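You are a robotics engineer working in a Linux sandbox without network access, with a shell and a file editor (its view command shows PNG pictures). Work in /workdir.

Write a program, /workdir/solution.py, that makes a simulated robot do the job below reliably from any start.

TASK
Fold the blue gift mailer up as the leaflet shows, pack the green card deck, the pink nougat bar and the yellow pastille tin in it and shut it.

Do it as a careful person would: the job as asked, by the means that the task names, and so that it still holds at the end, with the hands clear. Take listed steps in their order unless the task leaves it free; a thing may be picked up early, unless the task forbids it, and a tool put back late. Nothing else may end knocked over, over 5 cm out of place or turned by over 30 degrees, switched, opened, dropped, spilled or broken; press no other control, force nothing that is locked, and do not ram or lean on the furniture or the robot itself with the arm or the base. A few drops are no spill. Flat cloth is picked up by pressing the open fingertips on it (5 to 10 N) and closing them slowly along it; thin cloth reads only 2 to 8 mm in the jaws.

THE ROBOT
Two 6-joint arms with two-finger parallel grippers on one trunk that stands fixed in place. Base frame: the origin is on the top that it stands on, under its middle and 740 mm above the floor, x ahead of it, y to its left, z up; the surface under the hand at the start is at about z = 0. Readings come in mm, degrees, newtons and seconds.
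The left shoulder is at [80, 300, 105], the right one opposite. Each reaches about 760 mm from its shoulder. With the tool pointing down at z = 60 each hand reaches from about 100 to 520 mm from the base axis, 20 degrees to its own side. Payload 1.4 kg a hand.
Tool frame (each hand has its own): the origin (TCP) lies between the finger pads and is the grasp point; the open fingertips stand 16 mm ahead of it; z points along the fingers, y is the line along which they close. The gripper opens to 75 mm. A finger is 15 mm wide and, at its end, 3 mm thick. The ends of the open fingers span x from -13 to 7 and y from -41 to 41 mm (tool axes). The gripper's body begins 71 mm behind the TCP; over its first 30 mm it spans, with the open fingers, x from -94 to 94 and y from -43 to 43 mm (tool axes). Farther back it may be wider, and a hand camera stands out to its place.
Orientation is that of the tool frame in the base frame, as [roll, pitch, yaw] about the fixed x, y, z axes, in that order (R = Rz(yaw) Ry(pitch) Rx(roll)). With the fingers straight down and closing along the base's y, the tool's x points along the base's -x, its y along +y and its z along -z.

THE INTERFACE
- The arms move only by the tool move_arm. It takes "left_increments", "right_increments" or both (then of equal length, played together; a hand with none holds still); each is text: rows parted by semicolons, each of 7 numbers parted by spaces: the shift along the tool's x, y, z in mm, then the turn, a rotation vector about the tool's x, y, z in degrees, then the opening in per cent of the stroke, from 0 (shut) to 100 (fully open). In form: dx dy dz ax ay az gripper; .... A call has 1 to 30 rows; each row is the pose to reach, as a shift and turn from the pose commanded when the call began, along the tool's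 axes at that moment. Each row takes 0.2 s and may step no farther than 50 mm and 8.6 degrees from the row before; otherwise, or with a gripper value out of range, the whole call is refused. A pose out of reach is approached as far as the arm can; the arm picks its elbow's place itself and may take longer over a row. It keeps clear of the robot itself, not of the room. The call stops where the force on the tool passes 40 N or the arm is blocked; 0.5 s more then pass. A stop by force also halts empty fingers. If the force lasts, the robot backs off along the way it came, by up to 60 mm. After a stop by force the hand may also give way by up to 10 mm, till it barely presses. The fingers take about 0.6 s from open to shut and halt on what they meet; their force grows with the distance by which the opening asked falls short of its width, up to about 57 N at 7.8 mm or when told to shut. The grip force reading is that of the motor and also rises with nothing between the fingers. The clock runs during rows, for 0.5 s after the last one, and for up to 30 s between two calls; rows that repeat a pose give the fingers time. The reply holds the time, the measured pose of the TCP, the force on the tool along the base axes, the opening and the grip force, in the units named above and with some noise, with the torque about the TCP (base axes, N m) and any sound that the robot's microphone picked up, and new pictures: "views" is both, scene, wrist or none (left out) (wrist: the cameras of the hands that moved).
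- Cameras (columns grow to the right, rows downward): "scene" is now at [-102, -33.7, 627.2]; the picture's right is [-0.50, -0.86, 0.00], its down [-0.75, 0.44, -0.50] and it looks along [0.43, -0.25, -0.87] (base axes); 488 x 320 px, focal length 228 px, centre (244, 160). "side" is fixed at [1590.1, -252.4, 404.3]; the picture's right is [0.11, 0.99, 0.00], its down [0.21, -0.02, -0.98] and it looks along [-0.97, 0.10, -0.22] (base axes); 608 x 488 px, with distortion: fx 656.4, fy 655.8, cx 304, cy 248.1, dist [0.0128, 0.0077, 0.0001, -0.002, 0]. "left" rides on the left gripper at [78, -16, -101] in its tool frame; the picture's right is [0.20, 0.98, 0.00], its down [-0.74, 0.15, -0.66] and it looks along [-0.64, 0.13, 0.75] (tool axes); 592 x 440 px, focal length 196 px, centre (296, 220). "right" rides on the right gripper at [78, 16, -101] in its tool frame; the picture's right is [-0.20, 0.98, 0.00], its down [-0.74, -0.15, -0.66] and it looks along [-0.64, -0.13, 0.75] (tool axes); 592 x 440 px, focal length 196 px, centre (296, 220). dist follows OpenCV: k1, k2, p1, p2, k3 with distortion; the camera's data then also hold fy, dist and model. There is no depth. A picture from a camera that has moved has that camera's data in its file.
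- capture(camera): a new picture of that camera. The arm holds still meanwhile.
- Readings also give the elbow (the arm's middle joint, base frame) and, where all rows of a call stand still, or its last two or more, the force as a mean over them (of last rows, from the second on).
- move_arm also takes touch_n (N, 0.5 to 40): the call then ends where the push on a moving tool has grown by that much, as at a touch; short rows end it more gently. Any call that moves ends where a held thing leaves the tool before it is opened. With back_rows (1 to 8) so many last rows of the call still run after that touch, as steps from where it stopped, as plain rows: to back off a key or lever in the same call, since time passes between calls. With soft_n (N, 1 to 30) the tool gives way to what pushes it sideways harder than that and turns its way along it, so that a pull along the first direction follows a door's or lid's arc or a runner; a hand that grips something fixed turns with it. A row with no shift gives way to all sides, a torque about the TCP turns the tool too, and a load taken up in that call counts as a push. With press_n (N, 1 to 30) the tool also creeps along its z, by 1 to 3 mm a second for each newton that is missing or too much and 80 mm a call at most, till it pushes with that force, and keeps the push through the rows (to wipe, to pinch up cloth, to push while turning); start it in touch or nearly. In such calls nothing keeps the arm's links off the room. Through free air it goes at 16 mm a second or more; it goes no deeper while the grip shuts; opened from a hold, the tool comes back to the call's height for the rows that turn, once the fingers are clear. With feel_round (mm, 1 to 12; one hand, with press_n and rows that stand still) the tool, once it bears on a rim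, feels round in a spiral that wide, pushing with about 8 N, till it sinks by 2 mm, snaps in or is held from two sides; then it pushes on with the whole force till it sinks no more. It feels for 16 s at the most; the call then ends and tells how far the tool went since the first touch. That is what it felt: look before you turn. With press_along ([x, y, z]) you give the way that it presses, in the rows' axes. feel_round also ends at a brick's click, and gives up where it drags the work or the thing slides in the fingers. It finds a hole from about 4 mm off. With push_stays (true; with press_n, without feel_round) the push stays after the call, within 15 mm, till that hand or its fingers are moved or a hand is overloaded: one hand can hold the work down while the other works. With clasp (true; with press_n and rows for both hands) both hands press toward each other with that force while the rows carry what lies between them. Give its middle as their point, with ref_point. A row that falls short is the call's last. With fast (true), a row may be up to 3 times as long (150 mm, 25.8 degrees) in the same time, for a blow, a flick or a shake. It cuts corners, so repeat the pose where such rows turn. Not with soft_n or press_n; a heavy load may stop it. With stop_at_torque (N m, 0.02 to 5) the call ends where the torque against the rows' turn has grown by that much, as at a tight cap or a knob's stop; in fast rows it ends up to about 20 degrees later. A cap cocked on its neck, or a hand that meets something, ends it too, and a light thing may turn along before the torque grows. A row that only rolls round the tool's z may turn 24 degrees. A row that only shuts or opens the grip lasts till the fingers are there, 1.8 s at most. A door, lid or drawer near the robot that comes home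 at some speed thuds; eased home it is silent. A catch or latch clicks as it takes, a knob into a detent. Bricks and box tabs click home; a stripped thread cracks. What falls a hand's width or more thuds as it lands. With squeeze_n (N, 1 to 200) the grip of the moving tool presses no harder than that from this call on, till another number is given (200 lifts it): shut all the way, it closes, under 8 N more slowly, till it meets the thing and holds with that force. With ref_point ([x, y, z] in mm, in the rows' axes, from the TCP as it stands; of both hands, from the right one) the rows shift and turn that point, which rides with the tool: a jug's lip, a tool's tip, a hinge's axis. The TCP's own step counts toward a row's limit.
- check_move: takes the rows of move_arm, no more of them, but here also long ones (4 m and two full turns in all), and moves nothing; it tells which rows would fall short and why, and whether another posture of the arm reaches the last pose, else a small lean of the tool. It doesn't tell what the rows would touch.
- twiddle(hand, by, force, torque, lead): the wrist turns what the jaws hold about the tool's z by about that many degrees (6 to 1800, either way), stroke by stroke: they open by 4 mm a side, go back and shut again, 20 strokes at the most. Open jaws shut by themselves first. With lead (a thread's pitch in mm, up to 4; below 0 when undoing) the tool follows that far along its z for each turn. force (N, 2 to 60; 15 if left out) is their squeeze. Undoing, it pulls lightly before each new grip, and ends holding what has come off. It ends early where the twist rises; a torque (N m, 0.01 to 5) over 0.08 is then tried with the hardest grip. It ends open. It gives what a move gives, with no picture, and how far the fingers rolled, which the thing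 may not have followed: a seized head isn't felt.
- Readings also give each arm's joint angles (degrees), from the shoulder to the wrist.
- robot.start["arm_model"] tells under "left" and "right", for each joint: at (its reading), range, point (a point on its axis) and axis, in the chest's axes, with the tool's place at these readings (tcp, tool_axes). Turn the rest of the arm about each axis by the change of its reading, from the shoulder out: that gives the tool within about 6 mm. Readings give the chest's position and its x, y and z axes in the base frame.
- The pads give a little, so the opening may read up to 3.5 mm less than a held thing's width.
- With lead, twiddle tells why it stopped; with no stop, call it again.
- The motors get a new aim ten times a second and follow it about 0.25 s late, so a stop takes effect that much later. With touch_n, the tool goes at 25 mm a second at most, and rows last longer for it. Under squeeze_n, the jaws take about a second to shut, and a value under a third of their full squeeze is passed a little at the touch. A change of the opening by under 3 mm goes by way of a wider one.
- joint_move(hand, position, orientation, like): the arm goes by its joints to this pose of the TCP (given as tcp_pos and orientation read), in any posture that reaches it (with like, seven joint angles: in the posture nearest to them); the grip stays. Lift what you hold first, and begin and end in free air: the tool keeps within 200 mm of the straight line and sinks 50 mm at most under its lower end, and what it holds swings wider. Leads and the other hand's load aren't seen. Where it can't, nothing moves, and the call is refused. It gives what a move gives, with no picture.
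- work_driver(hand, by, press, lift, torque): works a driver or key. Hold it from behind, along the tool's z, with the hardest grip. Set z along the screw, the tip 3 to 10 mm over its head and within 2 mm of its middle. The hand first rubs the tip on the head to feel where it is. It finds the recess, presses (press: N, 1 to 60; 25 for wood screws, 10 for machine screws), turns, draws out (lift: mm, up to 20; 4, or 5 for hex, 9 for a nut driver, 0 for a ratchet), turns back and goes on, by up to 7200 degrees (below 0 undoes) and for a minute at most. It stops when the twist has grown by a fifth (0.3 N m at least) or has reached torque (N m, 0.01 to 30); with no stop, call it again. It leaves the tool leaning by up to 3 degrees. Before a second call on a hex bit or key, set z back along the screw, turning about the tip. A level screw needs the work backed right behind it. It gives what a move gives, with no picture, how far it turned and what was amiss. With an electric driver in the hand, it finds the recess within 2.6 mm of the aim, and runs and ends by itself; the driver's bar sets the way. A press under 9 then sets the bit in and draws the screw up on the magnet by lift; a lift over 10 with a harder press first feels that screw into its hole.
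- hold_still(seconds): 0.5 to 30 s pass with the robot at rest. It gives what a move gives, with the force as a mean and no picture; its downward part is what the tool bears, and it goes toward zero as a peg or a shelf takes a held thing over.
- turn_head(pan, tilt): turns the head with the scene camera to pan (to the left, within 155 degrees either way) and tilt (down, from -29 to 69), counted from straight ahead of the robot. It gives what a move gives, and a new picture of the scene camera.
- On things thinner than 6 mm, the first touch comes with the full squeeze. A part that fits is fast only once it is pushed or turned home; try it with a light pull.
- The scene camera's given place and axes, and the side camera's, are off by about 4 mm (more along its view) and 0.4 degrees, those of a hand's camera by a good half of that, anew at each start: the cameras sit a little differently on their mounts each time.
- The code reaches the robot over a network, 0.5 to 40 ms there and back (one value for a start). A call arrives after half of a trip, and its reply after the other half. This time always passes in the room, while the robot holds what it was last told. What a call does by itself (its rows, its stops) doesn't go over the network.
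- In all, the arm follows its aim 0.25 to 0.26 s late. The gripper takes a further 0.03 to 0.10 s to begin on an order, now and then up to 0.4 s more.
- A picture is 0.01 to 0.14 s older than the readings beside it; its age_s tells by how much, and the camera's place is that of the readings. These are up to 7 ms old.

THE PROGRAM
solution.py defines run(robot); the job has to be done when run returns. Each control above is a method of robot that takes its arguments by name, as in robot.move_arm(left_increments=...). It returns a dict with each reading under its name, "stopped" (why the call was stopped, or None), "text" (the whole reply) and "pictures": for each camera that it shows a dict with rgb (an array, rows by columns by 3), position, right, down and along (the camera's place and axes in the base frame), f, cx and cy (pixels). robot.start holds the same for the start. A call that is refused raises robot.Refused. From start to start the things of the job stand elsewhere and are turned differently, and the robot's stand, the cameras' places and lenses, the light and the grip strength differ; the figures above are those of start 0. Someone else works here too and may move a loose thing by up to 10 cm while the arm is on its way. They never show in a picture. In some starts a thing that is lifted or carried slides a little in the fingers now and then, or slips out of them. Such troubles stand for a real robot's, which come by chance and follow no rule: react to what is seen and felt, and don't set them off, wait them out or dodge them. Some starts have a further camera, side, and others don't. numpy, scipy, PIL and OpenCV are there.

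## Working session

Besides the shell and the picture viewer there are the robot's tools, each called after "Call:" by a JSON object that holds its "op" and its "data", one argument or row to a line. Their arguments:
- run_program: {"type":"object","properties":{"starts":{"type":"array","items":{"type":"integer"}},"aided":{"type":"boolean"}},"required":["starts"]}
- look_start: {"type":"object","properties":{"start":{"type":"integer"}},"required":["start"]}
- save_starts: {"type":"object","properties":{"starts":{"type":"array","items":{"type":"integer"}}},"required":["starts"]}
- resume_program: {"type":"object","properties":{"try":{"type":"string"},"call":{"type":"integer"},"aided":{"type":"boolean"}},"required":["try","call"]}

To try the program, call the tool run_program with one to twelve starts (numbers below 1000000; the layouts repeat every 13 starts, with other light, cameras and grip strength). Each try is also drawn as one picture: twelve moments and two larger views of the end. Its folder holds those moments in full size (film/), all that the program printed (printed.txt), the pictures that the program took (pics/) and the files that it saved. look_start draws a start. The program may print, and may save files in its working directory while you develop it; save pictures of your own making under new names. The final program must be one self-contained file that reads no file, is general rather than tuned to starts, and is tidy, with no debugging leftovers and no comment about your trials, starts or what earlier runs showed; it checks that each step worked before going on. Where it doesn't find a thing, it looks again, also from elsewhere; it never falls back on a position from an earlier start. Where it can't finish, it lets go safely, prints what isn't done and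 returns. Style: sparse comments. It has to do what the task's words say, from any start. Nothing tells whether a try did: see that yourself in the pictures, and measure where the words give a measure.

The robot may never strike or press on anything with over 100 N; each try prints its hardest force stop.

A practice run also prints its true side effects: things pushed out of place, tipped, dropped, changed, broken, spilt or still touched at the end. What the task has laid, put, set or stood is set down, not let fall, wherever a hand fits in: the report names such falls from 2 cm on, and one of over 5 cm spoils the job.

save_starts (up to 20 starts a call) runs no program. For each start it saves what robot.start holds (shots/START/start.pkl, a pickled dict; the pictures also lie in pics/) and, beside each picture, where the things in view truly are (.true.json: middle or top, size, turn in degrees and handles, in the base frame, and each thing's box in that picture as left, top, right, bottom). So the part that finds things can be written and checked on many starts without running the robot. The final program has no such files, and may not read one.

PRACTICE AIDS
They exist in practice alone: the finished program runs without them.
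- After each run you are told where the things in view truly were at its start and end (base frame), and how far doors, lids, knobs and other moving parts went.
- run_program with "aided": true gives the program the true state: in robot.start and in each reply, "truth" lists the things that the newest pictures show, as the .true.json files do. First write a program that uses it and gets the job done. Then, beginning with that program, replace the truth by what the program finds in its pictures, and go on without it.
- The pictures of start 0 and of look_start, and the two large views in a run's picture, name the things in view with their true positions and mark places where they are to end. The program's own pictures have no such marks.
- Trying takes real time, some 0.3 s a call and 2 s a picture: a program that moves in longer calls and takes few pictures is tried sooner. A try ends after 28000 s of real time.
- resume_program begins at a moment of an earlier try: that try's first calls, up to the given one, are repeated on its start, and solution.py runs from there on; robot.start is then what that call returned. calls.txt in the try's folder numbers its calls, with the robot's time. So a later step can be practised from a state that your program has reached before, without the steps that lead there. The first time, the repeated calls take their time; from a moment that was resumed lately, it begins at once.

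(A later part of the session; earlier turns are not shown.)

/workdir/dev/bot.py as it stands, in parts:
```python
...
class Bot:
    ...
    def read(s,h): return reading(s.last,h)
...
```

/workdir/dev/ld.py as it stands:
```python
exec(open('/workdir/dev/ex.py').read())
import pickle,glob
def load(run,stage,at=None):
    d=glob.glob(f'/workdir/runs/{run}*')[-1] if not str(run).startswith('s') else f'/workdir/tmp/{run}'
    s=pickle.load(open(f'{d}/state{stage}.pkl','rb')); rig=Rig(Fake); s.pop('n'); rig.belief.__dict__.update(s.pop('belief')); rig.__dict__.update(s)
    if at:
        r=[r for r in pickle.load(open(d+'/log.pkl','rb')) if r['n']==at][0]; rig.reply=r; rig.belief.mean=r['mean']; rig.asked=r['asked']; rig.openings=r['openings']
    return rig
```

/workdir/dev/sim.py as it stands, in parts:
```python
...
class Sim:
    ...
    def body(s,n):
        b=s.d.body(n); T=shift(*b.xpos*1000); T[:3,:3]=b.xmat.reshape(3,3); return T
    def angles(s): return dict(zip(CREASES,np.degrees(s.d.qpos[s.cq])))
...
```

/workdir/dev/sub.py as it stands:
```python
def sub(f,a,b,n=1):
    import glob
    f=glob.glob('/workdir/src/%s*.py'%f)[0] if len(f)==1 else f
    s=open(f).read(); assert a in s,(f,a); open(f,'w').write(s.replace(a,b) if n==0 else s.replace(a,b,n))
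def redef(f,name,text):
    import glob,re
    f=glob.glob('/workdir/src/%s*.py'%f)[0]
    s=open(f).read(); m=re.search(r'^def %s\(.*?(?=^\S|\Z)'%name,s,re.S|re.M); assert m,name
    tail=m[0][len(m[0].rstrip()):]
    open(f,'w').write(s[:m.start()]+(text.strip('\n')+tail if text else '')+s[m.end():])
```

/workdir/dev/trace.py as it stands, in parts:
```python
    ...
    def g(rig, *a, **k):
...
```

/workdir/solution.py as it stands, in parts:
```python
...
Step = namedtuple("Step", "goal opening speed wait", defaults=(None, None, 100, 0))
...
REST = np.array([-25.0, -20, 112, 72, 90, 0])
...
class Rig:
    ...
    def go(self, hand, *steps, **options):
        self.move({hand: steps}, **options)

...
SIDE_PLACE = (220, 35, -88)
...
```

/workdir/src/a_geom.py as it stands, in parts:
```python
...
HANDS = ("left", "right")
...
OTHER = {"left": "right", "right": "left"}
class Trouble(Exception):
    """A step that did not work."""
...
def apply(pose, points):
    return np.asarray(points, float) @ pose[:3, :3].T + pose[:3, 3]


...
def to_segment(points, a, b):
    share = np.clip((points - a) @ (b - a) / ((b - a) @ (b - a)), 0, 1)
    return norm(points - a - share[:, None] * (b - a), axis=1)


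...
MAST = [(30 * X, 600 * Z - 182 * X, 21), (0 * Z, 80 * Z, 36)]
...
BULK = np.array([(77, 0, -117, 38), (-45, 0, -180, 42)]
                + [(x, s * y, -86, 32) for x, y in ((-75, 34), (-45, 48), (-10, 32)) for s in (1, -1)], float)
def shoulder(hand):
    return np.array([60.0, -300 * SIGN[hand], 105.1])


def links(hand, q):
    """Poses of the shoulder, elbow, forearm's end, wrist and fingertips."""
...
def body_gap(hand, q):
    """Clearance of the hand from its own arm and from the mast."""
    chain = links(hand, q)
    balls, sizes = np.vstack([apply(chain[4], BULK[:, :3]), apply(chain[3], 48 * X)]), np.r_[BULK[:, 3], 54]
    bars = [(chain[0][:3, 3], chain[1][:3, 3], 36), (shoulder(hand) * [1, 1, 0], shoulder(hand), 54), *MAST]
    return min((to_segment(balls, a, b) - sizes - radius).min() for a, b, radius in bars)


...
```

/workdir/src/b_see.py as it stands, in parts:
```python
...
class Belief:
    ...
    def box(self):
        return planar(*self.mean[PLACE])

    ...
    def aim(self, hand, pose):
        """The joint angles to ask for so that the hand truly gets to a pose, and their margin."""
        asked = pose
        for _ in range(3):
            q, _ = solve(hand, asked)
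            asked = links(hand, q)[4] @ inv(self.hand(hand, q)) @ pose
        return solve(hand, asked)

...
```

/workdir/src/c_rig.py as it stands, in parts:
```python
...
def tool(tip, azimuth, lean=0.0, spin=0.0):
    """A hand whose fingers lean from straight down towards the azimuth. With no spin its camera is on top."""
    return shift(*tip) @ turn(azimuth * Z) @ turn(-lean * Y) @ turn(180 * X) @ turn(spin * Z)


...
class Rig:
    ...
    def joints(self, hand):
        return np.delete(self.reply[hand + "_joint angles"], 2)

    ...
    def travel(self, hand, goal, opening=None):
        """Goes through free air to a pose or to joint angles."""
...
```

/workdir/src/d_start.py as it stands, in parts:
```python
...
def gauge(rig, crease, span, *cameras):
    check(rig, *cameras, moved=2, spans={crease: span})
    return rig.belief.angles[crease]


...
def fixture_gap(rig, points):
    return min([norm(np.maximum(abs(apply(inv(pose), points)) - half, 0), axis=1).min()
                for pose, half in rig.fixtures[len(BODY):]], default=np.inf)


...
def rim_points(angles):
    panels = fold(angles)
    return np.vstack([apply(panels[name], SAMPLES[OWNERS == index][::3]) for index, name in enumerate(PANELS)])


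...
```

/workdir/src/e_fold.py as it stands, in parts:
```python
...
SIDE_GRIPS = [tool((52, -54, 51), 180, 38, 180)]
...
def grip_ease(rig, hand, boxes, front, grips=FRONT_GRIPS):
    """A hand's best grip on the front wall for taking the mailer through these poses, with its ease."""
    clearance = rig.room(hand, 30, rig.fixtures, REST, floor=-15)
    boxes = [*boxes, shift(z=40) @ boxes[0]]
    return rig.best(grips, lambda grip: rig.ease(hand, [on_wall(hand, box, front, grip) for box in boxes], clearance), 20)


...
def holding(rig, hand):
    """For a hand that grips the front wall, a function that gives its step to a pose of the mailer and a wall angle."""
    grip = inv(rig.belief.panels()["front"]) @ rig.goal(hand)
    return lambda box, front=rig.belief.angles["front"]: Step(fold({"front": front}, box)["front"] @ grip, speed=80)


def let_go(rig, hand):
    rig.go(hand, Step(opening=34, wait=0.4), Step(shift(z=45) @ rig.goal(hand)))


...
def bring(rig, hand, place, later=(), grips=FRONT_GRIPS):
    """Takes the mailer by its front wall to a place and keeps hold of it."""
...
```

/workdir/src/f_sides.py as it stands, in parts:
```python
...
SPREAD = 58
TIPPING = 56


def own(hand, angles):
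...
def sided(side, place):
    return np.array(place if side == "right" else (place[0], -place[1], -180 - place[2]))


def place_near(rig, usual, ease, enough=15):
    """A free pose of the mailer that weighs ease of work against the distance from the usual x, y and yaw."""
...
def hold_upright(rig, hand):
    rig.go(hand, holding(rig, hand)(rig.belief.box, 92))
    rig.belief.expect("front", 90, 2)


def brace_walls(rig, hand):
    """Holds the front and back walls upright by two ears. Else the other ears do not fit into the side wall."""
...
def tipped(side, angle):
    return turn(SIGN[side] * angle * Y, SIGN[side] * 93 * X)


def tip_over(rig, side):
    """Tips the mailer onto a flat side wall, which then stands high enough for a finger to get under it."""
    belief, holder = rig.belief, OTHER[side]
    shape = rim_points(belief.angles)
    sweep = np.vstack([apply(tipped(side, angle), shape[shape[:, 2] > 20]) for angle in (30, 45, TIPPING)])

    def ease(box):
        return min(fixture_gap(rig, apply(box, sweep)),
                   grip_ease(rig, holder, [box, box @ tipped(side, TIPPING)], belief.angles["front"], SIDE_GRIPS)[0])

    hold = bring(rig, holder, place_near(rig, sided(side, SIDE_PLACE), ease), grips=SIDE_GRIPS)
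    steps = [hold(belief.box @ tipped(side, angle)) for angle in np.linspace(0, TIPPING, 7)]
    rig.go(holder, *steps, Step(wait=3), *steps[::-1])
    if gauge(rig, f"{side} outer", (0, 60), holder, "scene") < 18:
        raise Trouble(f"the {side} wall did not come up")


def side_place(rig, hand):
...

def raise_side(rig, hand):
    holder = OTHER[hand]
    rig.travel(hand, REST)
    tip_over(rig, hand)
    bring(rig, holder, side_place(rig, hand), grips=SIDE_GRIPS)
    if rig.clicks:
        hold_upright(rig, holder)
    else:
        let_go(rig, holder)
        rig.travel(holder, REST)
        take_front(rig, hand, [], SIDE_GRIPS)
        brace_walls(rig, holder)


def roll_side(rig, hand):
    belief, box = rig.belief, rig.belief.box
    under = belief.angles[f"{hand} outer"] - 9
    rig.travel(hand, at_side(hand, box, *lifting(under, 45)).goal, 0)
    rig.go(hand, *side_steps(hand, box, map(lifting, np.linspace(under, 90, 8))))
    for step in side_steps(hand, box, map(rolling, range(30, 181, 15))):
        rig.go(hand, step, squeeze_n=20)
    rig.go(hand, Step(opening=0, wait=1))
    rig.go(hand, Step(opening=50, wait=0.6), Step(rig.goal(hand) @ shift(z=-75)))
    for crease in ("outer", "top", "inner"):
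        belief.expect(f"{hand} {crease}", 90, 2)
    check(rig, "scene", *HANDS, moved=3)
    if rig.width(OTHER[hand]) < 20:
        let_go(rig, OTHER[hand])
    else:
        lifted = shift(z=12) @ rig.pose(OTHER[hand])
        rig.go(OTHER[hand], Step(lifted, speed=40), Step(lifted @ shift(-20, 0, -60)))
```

```bash
cd /workdir && cat > tmp/e.py <<'E'
exec(open('/workdir/dev/sub.py').read())
sub('f','TIPPING = 56\n','TIPPING = 56\nTIPPING_GRIPS = [tool((30, -54, 51), 180, lean, 180) for lean in (0, 10)]\n')
redef('f','tip_over','''
def tip_over(rig, hand):
    """Tips the mailer onto a flat side wall, which then stands high enough for a finger to get under it."""
    belief, tilts = rig.belief, [tipped(hand, angle) for angle in np.linspace(0, TIPPING, 7)]
    shape = rim_points(belief.angles)
    sweep = np.vstack([apply(tilt, shape[shape[:, 2] > 20]) for tilt in tilts[2::2]])

    def ease(box):
        return min(fixture_gap(rig, apply(box, sweep)),
                   grip_ease(rig, hand, box @ tilts[::2], belief.angles["front"], TIPPING_GRIPS)[0])

    rig.travel(OTHER[hand], REST)
    hold = bring(rig, hand, place_near(rig, sided(hand, SIDE_PLACE), ease), grips=TIPPING_GRIPS)
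    steps = [hold(belief.box @ tilt) for tilt in tilts]
    rig.go(hand, *steps, Step(wait=3), *steps[::-1])
    let_go(rig, hand)
    if gauge(rig, f"{hand} outer", (0, 60), hand, "scene") < 18:
        raise Trouble(f"the {hand} wall did not come up")
''')
redef('f','raise_side','''
def raise_side(rig, hand):
    other = OTHER[hand]
    tip_over(rig, hand)
    if rig.clicks:
        rig.travel(hand, REST)
        bring(rig, other, side_place(rig, hand), grips=SIDE_GRIPS)
        hold_upright(rig, other)
    else:
        bring(rig, hand, side_place(rig, hand), grips=SIDE_GRIPS)
        brace_walls(rig, other)
''')
E
python tmp/e.py; time ./rs 3 6 9; ./so 3 6 70 180
```

```text
failed
== 6 raise the right wall
> raise_side right call 173 t303
 > tip_over right call 173 t303
 > place_near [236 28 -82] call 174 t307
 < place_near [234. 27. 0. -91.]
 > bring right [234. 27. 0. -91.] call 174 t307
 fit 176 r 0.98 box [221.6 39.5 -101.3] t0 r[0.4 -1.5 -0.4] F 74/74 B 70/69 lfe 99/96 lbe 86/84 rfe 92/92 rbe 84/85
 fit 180 sr 0.97 box [235.8 28. -90.9] t1 r[-0.4 -3.7 -0.7] F 74/74 B 70/70 lfe 99/95 lbe 86/84 rfe 92/91 rbe 84/85
 hits {'Rfin-front': 35}
 fit 185 rs 1.00 box [234. 27. -91.9] t0 r[-1.9 -0.5 -0.9] F 74/74 B 70/70 lfe 99/95 lbe 86/84 rfe 92/90 rbe 84/85 ro 22/23
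 hits {'Rfin-front': 33}
 > place_near [236 28 -82] call 185 t329
 < place_near [244. 43. 0. -92.]
 > bring right [244. 43. 0. -92.] call 185 t329
 fit 187 r 0.95 box [234.7 26.4 -92. ] t0 r[-2. -1.1 0.5] F 74/74 B 70/70 lfe 99/95 lbe 86/84 rfe 92/90 rbe 84/85 ro 22/23
 fit 191 sr 1.00 box [244.9 42.9 -91.3] t0 r[-2.6 -0.3 0.3] F 74/73 B 70/70 lfe 99/95 lbe 86/84 rfe 92/90 rbe 85/85 ro 23/23
 hits {'Rfin-front': 20}
 > brace_walls left call 191 t334
 fit 195 lr 0.96 box [244.9 43.7 -91.3] t0 l[0.2 -0.4 0.9] r[-2.8 0.2 0.1] F 90/91 B 70/70 lfe 99/95 lbe 86/84 rfe 92/90 rbe 86/85 ro 23/23
 fit 208 lrs 0.96 box [243.3 48. -90.4] t0 l[0.9 -0.3 1. ] r[-2.3 0.2 0.4] F 86/91 B 90/90 lfe 99/75 lbe 86/89 rfe 92/90 rbe 85/85 ro 23/20
 hits {'Rfin-front': 11, 'Lfin-left back ear': 20, 'Lfin-left front ear': 10}
== done 6 call 208 t349 cpu17
== 7 roll the right wall
> roll_side right call 208 t349
 !! 221 sound a click
 fit 226 slr 0.93 box [242.8 49.9 -91.1] t1 l[2.3 0.5 0.9] r[1.3 3. 0.2] F 88/91 B 91/91 lfe 99/74 lbe 86/88 rfe 92/90 rbe 85/90 ro 90/90 rt 90/90 ri 90/90
 hits {'Lfin-left back ear': 11, 'Lfin-left front ear': 11, 'Rfin-right inner': 19, 'Rfin-right outer': 17, 'Rheel-right outer': 14, 'Rheel-right inner': 9}
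== done 7 call 227 t375 cpu4
== 8 raise the left wall
> raise_side left call 227 t375
 > tip_over left call 227 t375
 > place_near [236 -28 -98] call 228 t377
 < place_near [232. -28. 0. -99.]
 > bring left [232. -28. 0. -99.] call 228 t377
 fit 230 l 0.76 box [242. 49.9 -91.1] t0 l[-1.7 -0.5 0.1] F 88/85 B 91/85 lfe 99/92 lbe 86/82 rfe 92/90 rbe 85/90 ro 90/90 rt 90/90 ri 90/90
 fit 231 ls 0.89 box [241.8 52.6 -91.2] t0 l[0.8 -0.1 0. ] F 88/85 B 91/85 lfe 99/92 lbe 86/82 rfe 92/90 rbe 85/90 ro 89/90 rt 90/90 ri 90/90
 fit 235 sl 0.64 box [234. -27.9 -100. ] t2 l[3.7 -2.8 0.1] F 88/89 B 91/85 lfe 99/94 lbe 86/83 rfe 92/90 rbe 85/90 ro 89/90 rt 90/90 ri 90/90
 fit 235 sl 0.65 box [236.5 -30.8 -99.1] t2 l[0.3 -4.6 0.2] F 88/89 B 91/85 lfe 99/94 lbe 86/83 rfe 92/90 rbe 85/90 ro 89/90 rt 90/90 ri 90/90
 fit 235 sl 0.64 box [235.3 -28.1 -99.7] t2 l[3.6 -3.5 0.2] F 88/89 B 91/85 lfe 99/94 lbe 86/83 rfe 92/90 rbe 85/90 ro 89/90 rt 90/90 ri 90/90
 hits {'Lfin-front': 28}
 fit 240 ls 0.80 box [230.5 -31.4 -98.9] t0 l[2.9 1.1 -0.1] F 88/85 B 91/85 lfe 99/94 lbe 86/83 lo 15/18 rfe 92/90 rbe 85/90 ro 89/90 rt 90/90 ri 90/90
 hits {'Lfin-front': 28}
FAILED ['run:66', '<lambda>:13', 'raise_side:182', 'tip_over:167'] Trouble('the left wall did not come up')
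end t397.8 {} box [230.5 -31.4 -98.9] t0 l[2.9 1.1 -0.1] F 88/85 B 91/85 lfe 99/94 lbe 86/83 lo 15/18 rfe 92/90 rbe 85/90 ro 89/90 rt 90/90 ri 90/90
items ([423.4, 389.7, 8.1], -0.3, 0) ([229.0, -412.0, 8.0], 85.0, 0) ([36.9, -469.6, 8.0], 0.0, 0)
real	0m28.499s
user	0m28.322s
sys	0m0.139s
```

```bash
cd /workdir && rm -f tmp/a.png; ./film 3 388 394 4 "(0,-420,60)" "(0,0,60)" 330
```

```text
(no output)
```

View /workdir/tmp/a.png

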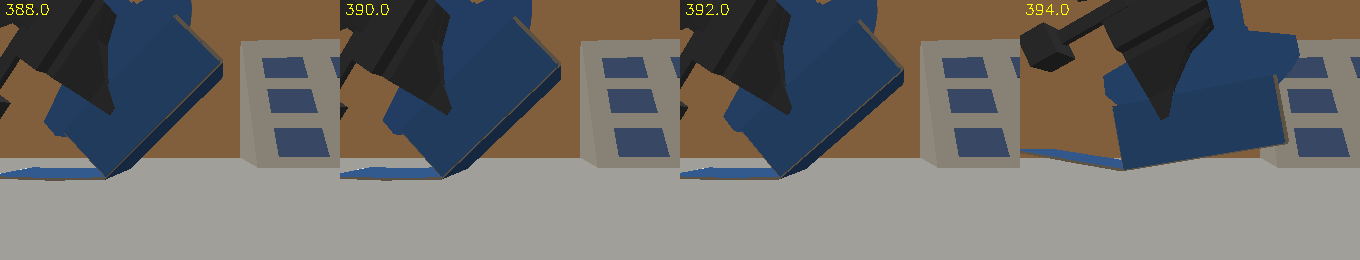

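```bash
cd /workdir && cat > tmp/e.py <<'E'
exec(open('/workdir/dev/sub.py').read())
sub('f','hand, "scene") < 18','hand, "scene") < 10')
sub('f','under = belief.angles[f"{hand} outer"] - 9','under = max(4, belief.angles[f"{hand} outer"] - 9)')
E
python tmp/e.py; time ./rs 3 8 9; ./so 3 8 8 180; ./mk 6 9 048_start3 moves=1
```

```text
 !! 261 sound a click
 fit 266 slr 0.77 box [239.6 -27.3 -97.4] t2 l[-3. -1.1 0.2] r[-4. -0.7 0.2] F 91/91 B 90/85 lfe 99/91 lbe 86/90 lo 90/90 lt 90/90 li 90/90 rfe 92/91 rbe 83/90 ro 91/90 rt 90/90 ri
 fit 266 slr 0.82 box [241.1 -26.5 -97.7] t2 l[-1.8 -2.1 0.3] r[-2.6 -1.1 0.2] F 91/91 B 90/85 lfe 99/91 lbe 86/90 lo 90/90 lt 90/90 li 90/90 rfe 92/91 rbe 84/90 ro 91/90 rt 90/90 
 hits {'Rfin-front': 12, 'Lfin-left inner': 12, 'Lfin-left outer': 16, 'Lheel-left outer': 13, 'Lheel-left inner': 10}
== done 9 call 267 t434 cpu5
ALL DONE
end t434.3 {} box [241.1 -26.5 -97.7] t0 l[1.4 -2. 0.3] r[1. 2.3 0.4] F 91/85 B 90/85 lfe 99/91 lbe 86/90 lo 90/90 lt 90/90 li 90/90 rfe 92/90 rbe 84/90 ro 91/90 rt 90/90 ri 90/90
items ([423.4, 389.7, 8.1], -0.3, 0) ([229.0, -412.0, 8.0], 85.0, 0) ([36.9, -469.6, 8.0], 0.0, 0)
resume at call 184
real	0m13.800s
user	0m13.651s
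sys	0m0.132s
```

Call:
{"op": "resume_program", "data": {
  "try": "048_start3",
  "call": 184,
  "aided": true
}}

```text
start 3: the program ran to its end; ended at 373 s after 13 calls; force stops 0; side effects: gift box front is still touched; picture: runs/051_start3/film.png
truly, at the start (base frame, mm): blue gift mailer middle [184.0, 52.0, 2.0], turned -112.0 degrees; green card deck middle [422.0, 190.0, 8.0], turned 55.0 degrees; blue gift mailer inside top [188.0, 50.0, 3.0], turned -112.0 degrees; pink nougat bar middle [229.0, -412.0, 8.0], turned 85.0 degrees; yellow pastille tin middle [254.0, -214.0, 8.0], turned 125.0 degrees; mailer leaflet middle [428.0, -342.0, 133.0], turned -94.0 degrees; blue gift mailer left inner wall middle [262.0, 246.0, 2.0], turned to 0.0 degrees (shut 90.0, open 0.0); blue gift mailer left wall top middle [248.0, 209.0, 2.0], turned to 0.0 degrees (shut 90.0, open 0.0); blue gift mailer right lid wing middle [309.0, -116.0, 2.0], turned to 0.0 degrees (shut 90.0, open 0.0); blue gift mailer left back ear middle [309.0, 124.0, 2.0], turned to 0.0 degrees (shut 90.0, open 0.0); blue gift mailer left outer wall middle [233.0, 172.0, 2.0], turned to -0.0 degrees (shut 90.0, open 0.0); blue gift mailer left lid wing middle [391.0, 86.0, 2.0], turned to 0.0 degrees (shut 90.0, open 0.0); blue gift mailer right back ear middle [224.0, -87.0, 2.0], turned to 0.0 degrees (shut 90.0, open 0.0); blue gift mailer right inner wall middle [106.0, -142.0, 2.0], turned to 0.0 degrees (shut 90.0, open 0.0); blue gift mailer right wall top middle [121.0, -106.0, 2.0], turned to 0.0 degrees (shut 90.0, open 0.0); blue gift mailer left front ear middle [144.0, 191.0, 2.0], turned to -0.0 degrees (shut 90.0, open 0.0)
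truly, at the end (base frame, mm): blue gift mailer middle [212.0, 13.0, 69.0], turned -99.0 degrees; green card deck middle [424.0, 365.0, 8.0], turned 120.0 degrees; blue gift mailer inside top [216.0, 12.0, 70.0], turned -99.0 degrees; pink nougat bar middle [229.0, -412.0, 8.0], turned 85.0 degrees; yellow pastille tin middle [73.0, -467.0, 8.0], turned 0.0 degrees; blue gift mailer front wall middle [146.0, -2.0, 93.0], turned to 74.8 degrees (shut 90.0, open 0.0); blue gift mailer right front ear middle [159.0, -70.0, 33.0], turned to 92.2 degrees (shut 90.0, open 0.0); blue gift mailer right outer wall middle [197.0, -87.0, 2.0], turned to 46.0 degrees (shut 90.0, open 0.0); blue gift mailer left front ear middle [178.0, 52.0, 161.0], turned to 91.8 degrees (shut 90.0, open 0.0); blue gift mailer right wall top middle [191.0, -127.0, 2.0], turned to -0.1 degrees (shut 90.0, open 0.0); blue gift mailer right back ear middle [252.0, -87.0, 34.0], turned to 90.0 degrees (shut 90.0, open 0.0); blue gift mailer back wall middle [283.0, -19.0, 90.0], turned to 55.9 degrees (shut 90.0, open 0.0); blue gift mailer right inner wall middle [186.0, -165.0, 2.0], turned to 0.4 degrees (shut 90.0, open 0.0); blue gift mailer left back ear middle [270.0, 37.0, 163.0], turned to 88.4 degrees (shut 90.0, open 0.0); blue gift mailer left outer wall middle [226.0, 103.0, 162.0], turned to 0.1 degrees (shut 90.0, open 0.0); blue gift mailer lid middle [324.0, -79.0, 141.0], turned to 0.2 degrees (shut 90.0, open 0.0)
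truly, parts that move: blue gift mailer left inner wall turns from 90 (shut) to 0 (open) degrees: 0 at the start, 0 to 0.1 on the way, 0 at the end; blue gift mailer left wall top turns from 90 (shut) to 0 (open) degrees: 0 at the start, -0.1 to 0 on the way, -0.1 at the end; blue gift mailer right lid wing turns from 90 (shut) to 0 (open) degrees: 0 at the start, 0 to 0.8 on the way, 0.8 at the end; blue gift mailer left back ear turns from 90 (shut) to 0 (open) degrees: 0 at the start, 0 to 88.4 on the way, 88.4 at the end; blue gift mailer left outer wall turns from 90 (shut) to 0 (open) degrees: -0 at the start, -0 to 0.2 on the way, 0.1 at the end; blue gift mailer left lid wing turns from 90 (shut) to 0 (open) degrees: 0 at the start, 0 to 0 on the way, 0 at the end; blue gift mailer right back ear turns from 90 (shut) to 0 (open) degrees: 0 at the start, 0 to 90.6 on the way, 90 at the end; blue gift mailer right inner wall turns from 90 (shut) to 0 (open) degrees: 0 at the start, 0 to 0.4 on the way, 0.4 at the end
failed
```

```bash
cd /workdir && ./so 051 6 20 220; tail -3 runs/051_start3/calls.txt | cut -c1-300
```

```text
 m 186 t359 r d[1 -1 -1] F[0 -3 -1] o34.1 | 203 56 2 -101 0 lbe88
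 fit 187 r 0.92 box [201.7 61.6 -100.2] err [-1.3 5.6 0.8] z2 t0 F 75/77 B 53/55 lfe 97/92 lbe 90/88 rfe 96/93 rbe 93/91
 m 188 t363 r d[1 0 1] F[0 0 2] o2.6 | 203 56 2 -101 0 F74
 m 189 t364 r d[0 3 1] F[-2 2 5] o2.6 | 216 44 2 -98 0
 fit 191 sr 0.84 box [215.9 48.8 -97.6] err [-0.1 4.8 0.4] z2 t0 F 75/74 B 54/56 lfe 97/92 lbe 90/88 rfe 96/93 rbe 93/91
 !! 192 right row 17 (row 17: meet the robot's body; short by 3.0 mm and 2.0 degrees)
 m 192 t368 r d[1 15 4] F[1 1 2] o2.6 | 213 14 68 -99 46 ro46
 !! 193 right row 2 (row 2: meet the robot's body; short by 4.0 mm and 3.0 degrees)
 m 193 t369 r d[-3 -23 10] F[0 -1 3] o2.6 | 212 13 69 -99 46
 !! 194 right row 2 (row 2: meet the robot's body; short by 4.0 mm and 2.0 degrees)
 m 194 t370 r d[-3 -23 10] F[0 0 3] o2.6 | 212 13 69 -99 46
 !! 195 right row 2 (row 2: meet the robot's body; short by 4.0 mm and 3.0 degrees)
 m 195 t371 r d[-3 -23 10] F[0 0 2] o2.6 | 212 13 69 -99 46
 !! 196 right row 2 (row 2: meet the robot's body; short by 4.0 mm and 2.0 degrees)
 m 196 t372 r d[-3 -23 10] F[0 0 2] o2.6 | 212 13 69 -99 46
 !! 197 right row 2 (row 2: meet the robot's body; short by 5.0 mm and 2.0 degrees)
 m 197 t373 r d[-3 -23 10] F[0 -1 3] o2.6 | 212 13 69 -99 46
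FAILED ['run:1874', '<lambda>:1795', 'raise_side:1758', 'tip_over:1740', 'go:816', 'move:809'] Trouble('a move ended early: out of reach')
end t373.0 {} box [215.9 48.8 -97.6] err [3.9 35.8 1.4] z69 t46 F 75/75 B 54/56 lfe 97/92 lbe 90/88 rfe 96/92 rbe 93/90 ro 0/46
items ([424.0, 365.0, 8.0], 120.0, 0) ([229.0, -412.0, 8.0], 85.0, 0) ([73.0, -467.0, 8.0], 0.0, 0)
195 371.1 s move_arm
196 372.1 s move_arm
197 373.0 s move_arm
```

```bash
cd /workdir && sed -n '/^def shoulder/,/^def hand_shapes/p' src/a_geom.py; cat > tmp/q.py <<'E'
exec(open('/workdir/dev/ld.py').read())
import shutil; shutil.copy('runs/048_start3/state6.pkl','runs/051_start3/')
rig=load('051',6,191); hold=holding(rig,'right')
for a in (0,20,37,42,46,50,56):
    q,m=rig.belief.aim('right',hold(rig.belief.box@tipped('right',a)).goal); print(a,q,m,body_gap('right',q))
rig=load('051',6,192); q=rig.joints('right'); print(q,body_gap('right',q),[l[:3,3] for l in links('right',q)])
E
python tmp/q.py; grep -n place_near runs/051_start3/out.txt
```

```text
def shoulder(hand):
    return np.array([60.0, -300 * SIGN[hand], 105.1])


def links(hand, q):
    """Poses of the shoulder, elbow, forearm's end, wrist and fingertips."""
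    s = SIGN[hand]
    chain = [shift(*shoulder(hand)) @ turn(s * q[0] * Z) @ shift(20) @ turn(q[1] * Y)]
    chain.append(chain[-1] @ shift(z=UPPER) @ turn(q[2] * Y))
    chain.append(chain[-1] @ shift(*FORE) @ turn(q[3] * Y))
    chain.append(chain[-1] @ shift(z=WRIST))
    chain.append(chain[-1] @ turn(s * (q[4] - 90) * X) @ turn(s * q[5] * Z) @ shift(*WRIST_TO_TIP))
    return chain


def solve(hand, pose):
    """Joint angles for a pose, and how far they keep from the limits."""
    s = SIGN[hand]
    wrist = apply(pose, -WRIST_TO_TIP) - shoulder(hand)
    swing = heading(wrist)
    back = turn(-swing * Z)
    rest = back @ pose
    pitch = heading(rest[[2, 0], 2]) % 360
    rest = turn(-pitch * Y) @ rest
    side = heading([rest[2, 2], -rest[1, 2]])
    roll = heading((turn(-side * X) @ rest)[:2, 0])
    x, _, z = apply(back, wrist) - [20 + WRIST * sin(pitch), 0, WRIST * cos(pitch)]
    span, fore = np.hypot(x, z), norm(FORE)
    bend = np.degrees(np.arccos(np.clip((span ** 2 - UPPER ** 2 - fore ** 2) / (2 * UPPER * fore), -1, 1)))
    lift = heading([z, x]) - heading([UPPER + fore * cos(bend), fore * sin(bend)])
    elbow = bend - heading(FORE[[2, 0]])
    q = np.array([s * swing, lift, elbow, pitch - lift - elbow, 90 + s * side, s * roll])
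    return q, min((q - LOW).min(), (HIGH - q).min(), (UPPER + fore - 6 - span) / 2)


def body_gap(hand, q):
    """Clearance of the hand from its own arm and from the mast."""
    chain = links(hand, q)
    balls, sizes = np.vstack([apply(chain[4], BULK[:, :3]), apply(chain[3], 48 * X)]), np.r_[BULK[:, 3], 54]
    bars = [(chain[0][:3, 3], chain[1][:3, 3], 36), (shoulder(hand) * [1, 1, 0], shoulder(hand), 54), *MAST]
    return min((to_segment(balls, a, b) - sizes - radius).min() for a, b, radius in bars)


def guard_balls(hand, q):
    """Spheres round a hand and its wrist that the robot keeps off those of the other arm."""
    chain = links(hand, q)
    return np.vstack([np.c_[apply(chain[4], BULK[:, :3]), BULK[:, 3]], [*apply(chain[3], (-85, 0, 12)), 10]])


def balls_gap(a, b):
    return (norm(a[:, None, :3] - b[:, :3], axis=2) - a[:, 3:] - b[:, 3]).min()


def hand_shapes(hand, opening):
0 [ 80.7  14.2 102.2  56.7 105.3  -5.1] 31.344357334023783 48.977055230495836
20 [ 80.2  -8.8 126.2  35.8 104.8  -5. ] 48.8286622463545 42.85426850640282
37 [ 79.7 -28.9 145.7  19.4 104.2  -4.9] 29.285210517347167 46.961812707809216
42 [ 79.5 -35.  151.4  15.  104.   -4.8] 23.646197069699724 46.0134945863453
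46 [ 79.3 -40.1 155.8  11.7 103.8  -4.7] 19.171488025004294 34.79781569724702
50 [ 79.1 -45.5 160.3   8.6 103.6  -4.7] 14.733480968025901 19.717381674418633
56 [ 78.8 -54.  166.8   4.7 103.2  -4.5] 8.164468426849368 -2.120235038774368
[ 79.1 -41.8 157.4   9.4 103.2  -5.3] 31.213855297268793 [array([  63.8, -280.4,  105.1]), array([  30.5, -453.2,  301.9]), array([  77.2, -210.7,  250.2]), array([  88.7, -151.2,  207.7]), array([156. , -43.1,  69.7])]
5:  > place_near [236  28 -82]  call 185 t350
6:  < place_near [218.  47.   0. -98.]
```

```bash
cd /workdir && grep -n "^BULK\|^MAST\|^LOW\|^FORE\|^UPPER" -A1 src/a_geom.py; cat > tmp/q.py <<'E'
exec(open('/workdir/dev/ld.py').read())
ok=[];bad=[]
for f in sorted(glob.glob('runs/*/log.pkl')):
    try: L=pickle.load(open(f,'rb'))
    except: continue
    last=-9
    for r in L:
        if not isinstance(r,dict) or 'left_joint angles' not in r: continue
        for h in HANDS:
            q=np.delete(r[h+'_joint angles'],2); t=' '.join(str(v) for k,v in r.items() if 'reach' in k and k.startswith(h))
            if 'body' in t:
                if r.get('n',0)-last>1: bad.append((f[5:8],r.get('n'),h,q))
                last=r.get('n',0)
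            else: ok.append((h,q))
pickle.dump((ok,bad),open('tmp/body.pkl','wb'))
def parts(h,q):
    chain = links(h, q)
    balls, sizes = np.vstack([apply(chain[4], BULK[:, :3]), apply(chain[3], 48 * X)]), np.r_[BULK[:, 3], 54]
    bars = [(chain[0][:3, 3], chain[1][:3, 3], 36), (shoulder(h) * [1, 1, 0], shoulder(h), 54), *MAST]
    return [(int((g:=to_segment(balls, a, b) - sizes - radius).min()),int(g.argmin())) for a, b, radius in bars]
for b in bad: print(*b,parts(*b[2:]))
print()
for h,q in sorted(ok,key=lambda o:-o[1][2])[:40:5]: print(h,q,parts(h,q))
print()
for k in (0,1):
  for h,q in sorted(ok,key=lambda o:parts(*o)[k][0])[:24:4]: print(k,h,q,parts(h,q))
E
python tmp/q.py
```

```text
90:LOW = np.array([-148.0, -88, 2, -88, 2, -118])
91-HIGH = np.array([173.0, 118, 175, 88, 178, 118])
92:UPPER, FORE, WRIST = 264.0, np.array([-60.0, 0, 245]), 74.0
93-WRIST_TO_TIP = np.array([45.0, 0, 182.3])
--
96:MAST = [(30 * X, 600 * Z - 182 * X, 21), (0 * Z, 80 * Z, 36)]
97-# Sections of a finger: z, least x and thickness.
--
100:BULK = np.array([(77, 0, -117, 38), (-45, 0, -180, 42)]
101-                + [(x, s * y, -86, 32) for x, y in ((-75, 34), (-45, 48), (-10, 32)) for s in (1, -1)], float)
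002 None left [  6.7 -20.3 137.5  65.8  94.3 -25.8] [(6, 0), (8, 0), (265, 5), (252, 5)]
009 None left [ -5.6 -34.1 153.3  28.7  68.7 -16.1] [(8, 0), (2, 0), (287, 0), (276, 8)]
015 31 left [108.5 -14.3 132.9  59.   89.8 108.2] [(68, 8), (76, 4), (4, 5), (6, 5)]
015 37 right [ 85.3   1.7 118.3  52.2  89.8  -3.9] [(73, 0), (80, 0), (-3, 4), (-6, 4)]
027 147 left [110.1 -26.5 147.5  53.7  93.6 -68.6] [(20, 8), (23, 8), (49, 4), (36, 4)]
029 118 left [106.4 -29.2 150.3  52.9 106.2 -64.6] [(10, 8), (11, 8), (59, 2), (45, 2)]
033 164 left [ 89.4 -29.6 149.1  53.6  89.5 -77.2] [(14, 8), (16, 8), (62, 2), (48, 2)]
033 175 left [ 89.3 -29.  148.9  53.9  94.7 -76.1] [(15, 8), (17, 8), (65, 2), (51, 2)]
040 174 right [ 40.  -44.5 166.8   2.9  79.    9. ] [(0, 8), (2, 8), (160, 6), (149, 4)]
047 223 right [-15.5  14.4 135.5  59.6  29.  -34.7] [(4, 0), (2, 0), (275, 0), (264, 0)]
051 192 right [ 79.1 -41.8 157.4   9.4 103.2  -5.3] [(31, 8), (31, 8), (62, 4), (53, 4)]

right [ 39.1 -44.5 167.4   5.3  83.6  68.6] [(-5, 8), (-3, 8), (90, 0), (77, 0)]
left [ 34.3 -39.4 166.   -3.   73.4  66.1] [(13, 8), (14, 8), (101, 0), (87, 0)]
left [ 44.7 -53.8 163.8   9.   77.5  13.2] [(3, 8), (3, 8), (149, 7), (135, 7)]
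left [ 49.3 -52.5 161.2  12.5  81.4  -3.1] [(9, 8), (8, 8), (139, 5), (127, 5)]
left [ 38.9 -44.7 161.1   4.6  65.9 -21.3] [(22, 8), (22, 8), (155, 5), (141, 5)]
left [ 46.4 -44.9 160.8   7.8  86.   28.4] [(18, 8), (18, 8), (128, 0), (118, 0)]
left [ 36.9 -41.5 158.7   7.   62.8 -22.2] [(29, 8), (29, 8), (159, 5), (146, 5)]
left [ 36.9 -41.5 158.6   7.   62.8 -22.3] [(29, 8), (29, 8), (160, 5), (146, 5)]

0 right [ 39.1 -44.5 167.4   5.3  83.6  68.6] [(-5, 8), (-3, 8), (90, 0), (77, 0)]
0 left [ 44.7 -53.8 163.8   9.   77.5  13.2] [(3, 8), (3, 8), (149, 7), (135, 7)]
0 left [ 44.5 -53.1 164.1   8.1  77.4  13.3] [(4, 8), (3, 8), (149, 7), (136, 7)]
0 right [-14.8  17.8 132.8  63.6  30.  -36.6] [(7, 0), (6, 0), (281, 0), (270, 0)]
0 left [ 94.7 -33.2 150.5  52.4  96.  -74.4] [(9, 8), (10, 8), (63, 2), (49, 2)]
0 left [ 49.3 -52.5 161.2  12.5  81.4  -3.1] [(9, 8), (8, 8), (139, 5), (127, 5)]
1 right [ 39.1 -44.5 167.4   5.3  83.6  68.6] [(-5, 8), (-3, 8), (90, 0), (77, 0)]
1 left [ 61.7 -55.2 154.2  39.6  75.7 -37.1] [(6, 8), (0, 8), (107, 3), (101, 3)]
1 left [ 44.7 -53.8 163.8   9.   77.5  13.2] [(3, 8), (3, 8), (149, 7), (135, 7)]
1 right [-15.1  17.3 133.2  63.3  30.1 -36.2] [(5, 0), (5, 0), (280, 0), (269, 0)]
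1 left [ 49.3 -52.5 161.2  12.5  81.4  -3.1] [(9, 8), (8, 8), (139, 5), (127, 5)]
1 left [ 53.  -49.9 152.2  40.7  69.2 -41.6] [(14, 8), (8, 8), (118, 3), (110, 3)]
```

```bash
cd /workdir && cat > tmp/q.py <<'E'
exec(open('/workdir/dev/ld.py').read())
ok,bad=pickle.load(open('tmp/body.pkl','rb'))
def balls(h,q):
    chain = links('right', q); return np.vstack([apply(chain[4], BULK[:, :3]), apply(chain[3], 48 * X)])
for b in bad: print(b[0],b[3],balls(*b[2:])[[0,8]].round().tolist())
print(balls(*bad[-1][2:]))
A=np.array([balls(*o) for o in ok]); B=balls(*bad[-1][2:])
for k in range(9):
    i=norm(A[:,k]-B[k],axis=1).argmin(); print(k,B[k],A[i,k])
E
python tmp/q.py; ls runs/051_start3/film | tail -3
```

```text
002 [  6.7 -20.3 137.5  65.8  94.3 -25.8] [[123.0, -351.0, 165.0], [181.0, -286.0, 223.0]]
009 [ -5.6 -34.1 153.3  28.7  68.7 -16.1] [[153.0, -317.0, 70.0], [173.0, -311.0, 168.0]]
015 [108.5 -14.3 132.9  59.   89.8 108.2] [[-127.0, -107.0, 159.0], [11.0, -154.0, 220.0]]
015 [ 85.3   1.7 118.3  52.2  89.8  -3.9] [[82.0, -133.0, 144.0], [79.0, -68.0, 219.0]]
027 [110.1 -26.5 147.5  53.7  93.6 -68.6] [[132.0, -155.0, 131.0], [25.0, -204.0, 188.0]]
029 [106.4 -29.2 150.3  52.9 106.2 -64.6] [[153.0, -178.0, 150.0], [34.0, -212.0, 182.0]]
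033 [ 89.4 -29.6 149.1  53.6  89.5 -77.2] [[180.0, -179.0, 124.0], [61.0, -206.0, 187.0]]
033 [ 89.3 -29.  148.9  53.9  94.7 -76.1] [[185.0, -182.0, 134.0], [61.0, -205.0, 187.0]]
040 [ 40.  -44.5 166.8   2.9  79.    9. ] [[128.0, -202.0, 37.0], [142.0, -231.0, 131.0]]
047 [-15.5  14.4 135.5  59.6  29.  -34.7] [[154.0, -302.0, 83.0], [236.0, -349.0, 138.0]]
051 [ 79.1 -41.8 157.4   9.4 103.2  -5.3] [[110.0, -175.0, 73.0], [83.0, -178.0, 168.0]]
[[ 110.3 -175.5   73.2]
 [  89.5 -149.5  206.4]
 [  93.9  -51.4  171. ]
 [ 157.   -72.8  185. ]
 [  80.3  -64.9  144. ]
 [ 169.3  -95.   163.8]
 [  94.3  -90.7  119.2]
 [ 153.6 -110.8  132.4]
 [  83.4 -178.2  168.4]]
0 [ 110.3 -175.5   73.2] [ 110.9 -182.5   64.9]
1 [  89.5 -149.5  206.4] [  81.2 -146.7  213. ]
2 [ 93.9 -51.4 171. ] [ 98.  -47.  166.5]
3 [157.  -72.8 185. ] [161.9 -68.5 180.1]
4 [ 80.3 -64.9 144. ] [ 85.1 -67.9 144.5]
5 [169.3 -95.  163.8] [173.1 -98.7 160.8]
6 [ 94.3 -90.7 119.2] [101.5 -96.4 124.6]
7 [ 153.6 -110.8  132.4] [ 157.  -116.9  135. ]
8 [  83.4 -178.2  168.4] [  75.2 -187.3  188. ]
09_364s.png
10_373s.png
11_373s.png
```

```bash
cd /workdir && cat >> tmp/q.py <<'E'
print()
S=np.r_[BULK[:,3],54]
for a,b in (((60,-400,10),(60,-200,10)),((60,-400,10),(60,0,10)),((60,-300,60),(60,0,60)),((0,-300,105),(0,0,105))):
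    g=np.array([(to_segment(x,np.array(a,float),np.array(b,float))-S).min() for x in A[:-20]]); print(a,b,np.unique(g.round())[:14],[round((to_segment(balls(*x[2:]),np.array(a,float),np.array(b,float))-S).min()) for x in bad])
E
python tmp/q.py | tail -4
```

```text
(60, -400, 10) (60, -200, 10) [39. 40. 45. 49. 50. 51. 52. 53. 54. 55. 56. 57. 58. 59.] [129, 72, 102, 113, 56, 46, 51, 49, 35, 81, 46]
(60, -400, 10) (60, 0, 10) [25. 26. 27. 28. 29. 30. 31. 32. 33. 34. 37. 38. 39. 41.] [129, 72, 88, 83, 54, 46, 50, 49, 35, 81, 43]
(60, -300, 60) (60, 0, 60) [-13. -12. -11. -10.  -9.  -7.  -6.  -5.  -4.  -3.  -2.  -1.  -0.   1.] [95, 57, 41, 33, 6, 2, 1, -1, 33, 59, 14]
(0, -300, 105) (0, 0, 105) [-29. -28. -27. -26. -25. -24. -22. -21. -20. -19. -18. -17. -16. -15.] [108, 120, -12, 11, -19, -10, -6, 3, 90, 118, 51]
```

```bash
cd /workdir && cat > tmp/e.py <<'E'
exec(open('/workdir/dev/sub.py').read())
sub('a','''    bars = [(chain[0][:3, 3], chain[1][:3, 3], 36), (shoulder(hand) * [1, 1, 0], shoulder(hand), 54), *MAST]
''','''    foot = shoulder(hand) * [1, 1, 0.1]
    bars = [(chain[0][:3, 3], chain[1][:3, 3], 36), (foot, shoulder(hand), 54), (foot - 100 * Y, foot + 100 * Y, 47), *MAST]
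''')
sub('f','''    hold = bring(rig, hand, place_near(rig, sided(hand, SIDE_PLACE), ease), grips=TIPPING_GRIPS)
''','''    place = place_near(rig, sided(hand, SIDE_PLACE), ease, 25)
    hold = bring(rig, hand, place, place @ tilts[::2], TIPPING_GRIPS)
''')
E
python tmp/e.py; grep -n "body_gap" dev/sim.py | head -3; time ./rs 3 6 9; ./so 3 6 70 180 | grep -v fit; ./mk 6 9 048_start3 moves=1
```

```text
175:                if mg<0 or body_gap(h,q)<-6 or gg<-2: more[h+' hand out of reach, approached as far as the arm can']=f'row {i+1} q {q} gap {body_gap(h,q):.0f} other {gg:.0f}'; continue
== 6 raise the right wall
> raise_side right call 173 t303
 > tip_over right call 173 t303
 > place_near [236 28 -82] 25 call 174 t307
 < place_near [234. 36. 0. -94.]
 > bring right [234. 36. 0. -94.] [[[-0.1 1. 0. 234.2]
 ([30. -54. 51. 0.],[30. -54. 51. 0.]) call 174 t307
 hits {'Rfin-front': 35}
 hits {'Rfin-front': 22}
 > place_near [236 28 -82] call 185 t329
 < place_near [244. 43. 0. -92.]
 > bring right [244. 43. 0. -92.] call 185 t329
 hits {'Rfin-front': 15}
 > brace_walls left call 191 t334
 hits {'Rfin-front': 12, 'Lfin-left back ear': 19, 'Lfin-left front ear': 11}
== done 6 call 207 t348 cpu19
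== 7 roll the right wall
> roll_side right call 207 t348
 !! 220 sound a click
 hits {'Lfin-left back ear': 11, 'Lfin-left front ear': 14, 'Rfin-right inner': 17, 'Rfin-right outer': 23, 'Rheel-right outer': 10, 'Rheel-right inner': 12, 'Rheel-right wing': 2,
== done 7 call 226 t373 cpu4
== 8 raise the left wall
> raise_side left call 226 t373
 > tip_over left call 226 t373
 > place_near [236 -28 -98] 25 call 227 t377
 < place_near [235. -25. 0. -97.]
 > bring left [235. -25. 0. -97.] [[[-0.1 1. 0. 234.9]
 ([30. -54. 51. 0.],[30. -54. 51. 0.]) call 227 t377
 hits {'Lfin-front': 34}
 hits {'Lfin-front': 31}
 > place_near [236 -28 -98] call 239 t402
 < place_near [231. -26. 0. -97.]
 > bring right [231. -26. 0. -97.] call 239 t402
 hits {'Rfin-front': 9}
 hits {'Rfin-front': 8}
== done 8 call 246 t411 cpu7
== 9 roll the left wall
> roll_side left call 246 t411
 !! 259 sound a click
 hits {'Rfin-front': 22, 'Lfin-left inner': 12, 'Lfin-left outer': 19, 'Lheel-left outer': 13, 'Lheel-left inner': 10}
== done 9 call 265 t435 cpu5
ALL DONE
end t434.6 {} box [235.5 -23.9 -97.7] t0 l[-0.1 -1.6 0.1] r[-0.6 2.8 0.2] F 91/85 B 90/85 lfe 99/90 lbe 85/90 lo 90/90 lt 90/90 li 90/90 rfe 92/90 rbe 84/90 ro 92/90 rt 90/90 ri 90
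items ([423.4, 389.7, 8.1], -0.3, 0) ([229.0, -412.0, 8.0], 85.0, 0) ([36.9, -469.6, 8.0], 0.0, 0)
resume at call 184
real	0m35.102s
user	0m34.821s
sys	0m0.192s
```

Call:
{"op": "resume_program", "data": {
  "try": "048_start3",
  "call": 184,
  "aided": true
}}

```text
start 3: the program ran to its end; ended at 466 s after 63 calls; force stops 0; side effects: gift box right front ear is still touched; picture: runs/052_start3/film.png
truly, at the start (base frame, mm): blue gift mailer middle [184.0, 52.0, 2.0], turned -112.0 degrees; green card deck middle [422.0, 190.0, 8.0], turned 55.0 degrees; blue gift mailer inside top [188.0, 50.0, 3.0], turned -112.0 degrees; pink nougat bar middle [229.0, -412.0, 8.0], turned 85.0 degrees; yellow pastille tin middle [254.0, -214.0, 8.0], turned 125.0 degrees; mailer leaflet middle [428.0, -342.0, 133.0], turned -94.0 degrees; blue gift mailer left inner wall middle [262.0, 246.0, 2.0], turned to 0.0 degrees (shut 90.0, open 0.0); blue gift mailer left wall top middle [248.0, 209.0, 2.0], turned to 0.0 degrees (shut 90.0, open 0.0); blue gift mailer right lid wing middle [309.0, -116.0, 2.0], turned to 0.0 degrees (shut 90.0, open 0.0); blue gift mailer left back ear middle [309.0, 124.0, 2.0], turned to 0.0 degrees (shut 90.0, open 0.0); blue gift mailer left outer wall middle [233.0, 172.0, 2.0], turned to -0.0 degrees (shut 90.0, open 0.0); blue gift mailer left lid wing middle [391.0, 86.0, 2.0], turned to 0.0 degrees (shut 90.0, open 0.0); blue gift mailer right back ear middle [224.0, -87.0, 2.0], turned to 0.0 degrees (shut 90.0, open 0.0); blue gift mailer right inner wall middle [106.0, -142.0, 2.0], turned to 0.0 degrees (shut 90.0, open 0.0); blue gift mailer right wall top middle [121.0, -106.0, 2.0], turned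 to 0.0 degrees (shut 90.0, open 0.0); blue gift mailer left front ear middle [144.0, 191.0, 2.0], turned to -0.0 degrees (shut 90.0, open 0.0)
truly, at the end (base frame, mm): blue gift mailer middle [249.0, 73.0, 2.0], turned -86.0 degrees; green card deck middle [424.0, 365.0, 8.0], turned 120.0 degrees; blue gift mailer inside top [253.0, 73.0, 3.0], turned -86.0 degrees; pink nougat bar middle [229.0, -412.0, 8.0], turned 85.0 degrees; yellow pastille tin middle [73.0, -467.0, 8.0], turned 0.0 degrees; blue gift mailer right front ear middle [214.0, -23.0, 42.0], turned to 82.2 degrees (shut 90.0, open 0.0); blue gift mailer front wall middle [184.0, 68.0, 36.0], turned to 72.5 degrees (shut 90.0, open 0.0); blue gift mailer right inner wall middle [258.0, -51.0, 80.0], turned to 42.8 degrees (shut 90.0, open 0.0); blue gift mailer right outer wall middle [258.0, -48.0, 25.0], turned to 39.6 degrees (shut 90.0, open 0.0); blue gift mailer right wall top middle [260.0, -76.0, 52.0], turned to 52.4 degrees (shut 90.0, open 0.0); blue gift mailer right back ear middle [299.0, -14.0, 43.0], turned to 89.3 degrees (shut 90.0, open 0.0); blue gift mailer back wall middle [315.0, 78.0, 36.0], turned to 70.2 degrees (shut 90.0, open 0.0); blue gift mailer left front ear middle [200.0, 163.0, 42.0], turned to 81.6 degrees (shut 90.0, open 0.0); blue gift mailer right lid wing middle [354.0, -28.0, 119.0], turned to -1.1 degrees (shut 90.0, open 0.0); blue gift mailer lid middle [346.0, 80.0, 119.0], turned to -0.8 degrees (shut 90.0, open 0.0); blue gift mailer left back ear middle [286.0, 173.0, 42.0], turned to 72.5 degrees (shut 90.0, open 0.0)
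truly, parts that move: blue gift mailer left inner wall turns from 90 (shut) to 0 (open) degrees: 0 at the start, 0 to 0.1 on the way, 0 at the end; blue gift mailer left wall top turns from 90 (shut) to 0 (open) degrees: 0 at the start, -0.1 to 0 on the way, -0.1 at the end; blue gift mailer right lid wing turns from 90 (shut) to 0 (open) degrees: 0 at the start, -1.1 to 0.8 on the way, -1.1 at the end; blue gift mailer left back ear turns from 90 (shut) to 0 (open) degrees: 0 at the start, 0 to 88.4 on the way, 72.5 at the end; blue gift mailer left outer wall turns from 90 (shut) to 0 (open) degrees: -0 at the start, -0 to 3.7 on the way, 0.3 at the end; blue gift mailer left lid wing turns from 90 (shut) to 0 (open) degrees: 0 at the start, -0.5 to 1.3 on the way, -0.5 at the end; blue gift mailer right back ear turns from 90 (shut) to 0 (open) degrees: 0 at the start, 0 to 90.6 on the way, 89.3 at the end; blue gift mailer right inner wall turns from 90 (shut) to 0 (open) degrees: 0 at the start, 0 to 80.9 on the way, 42.8 at the end
failed
```

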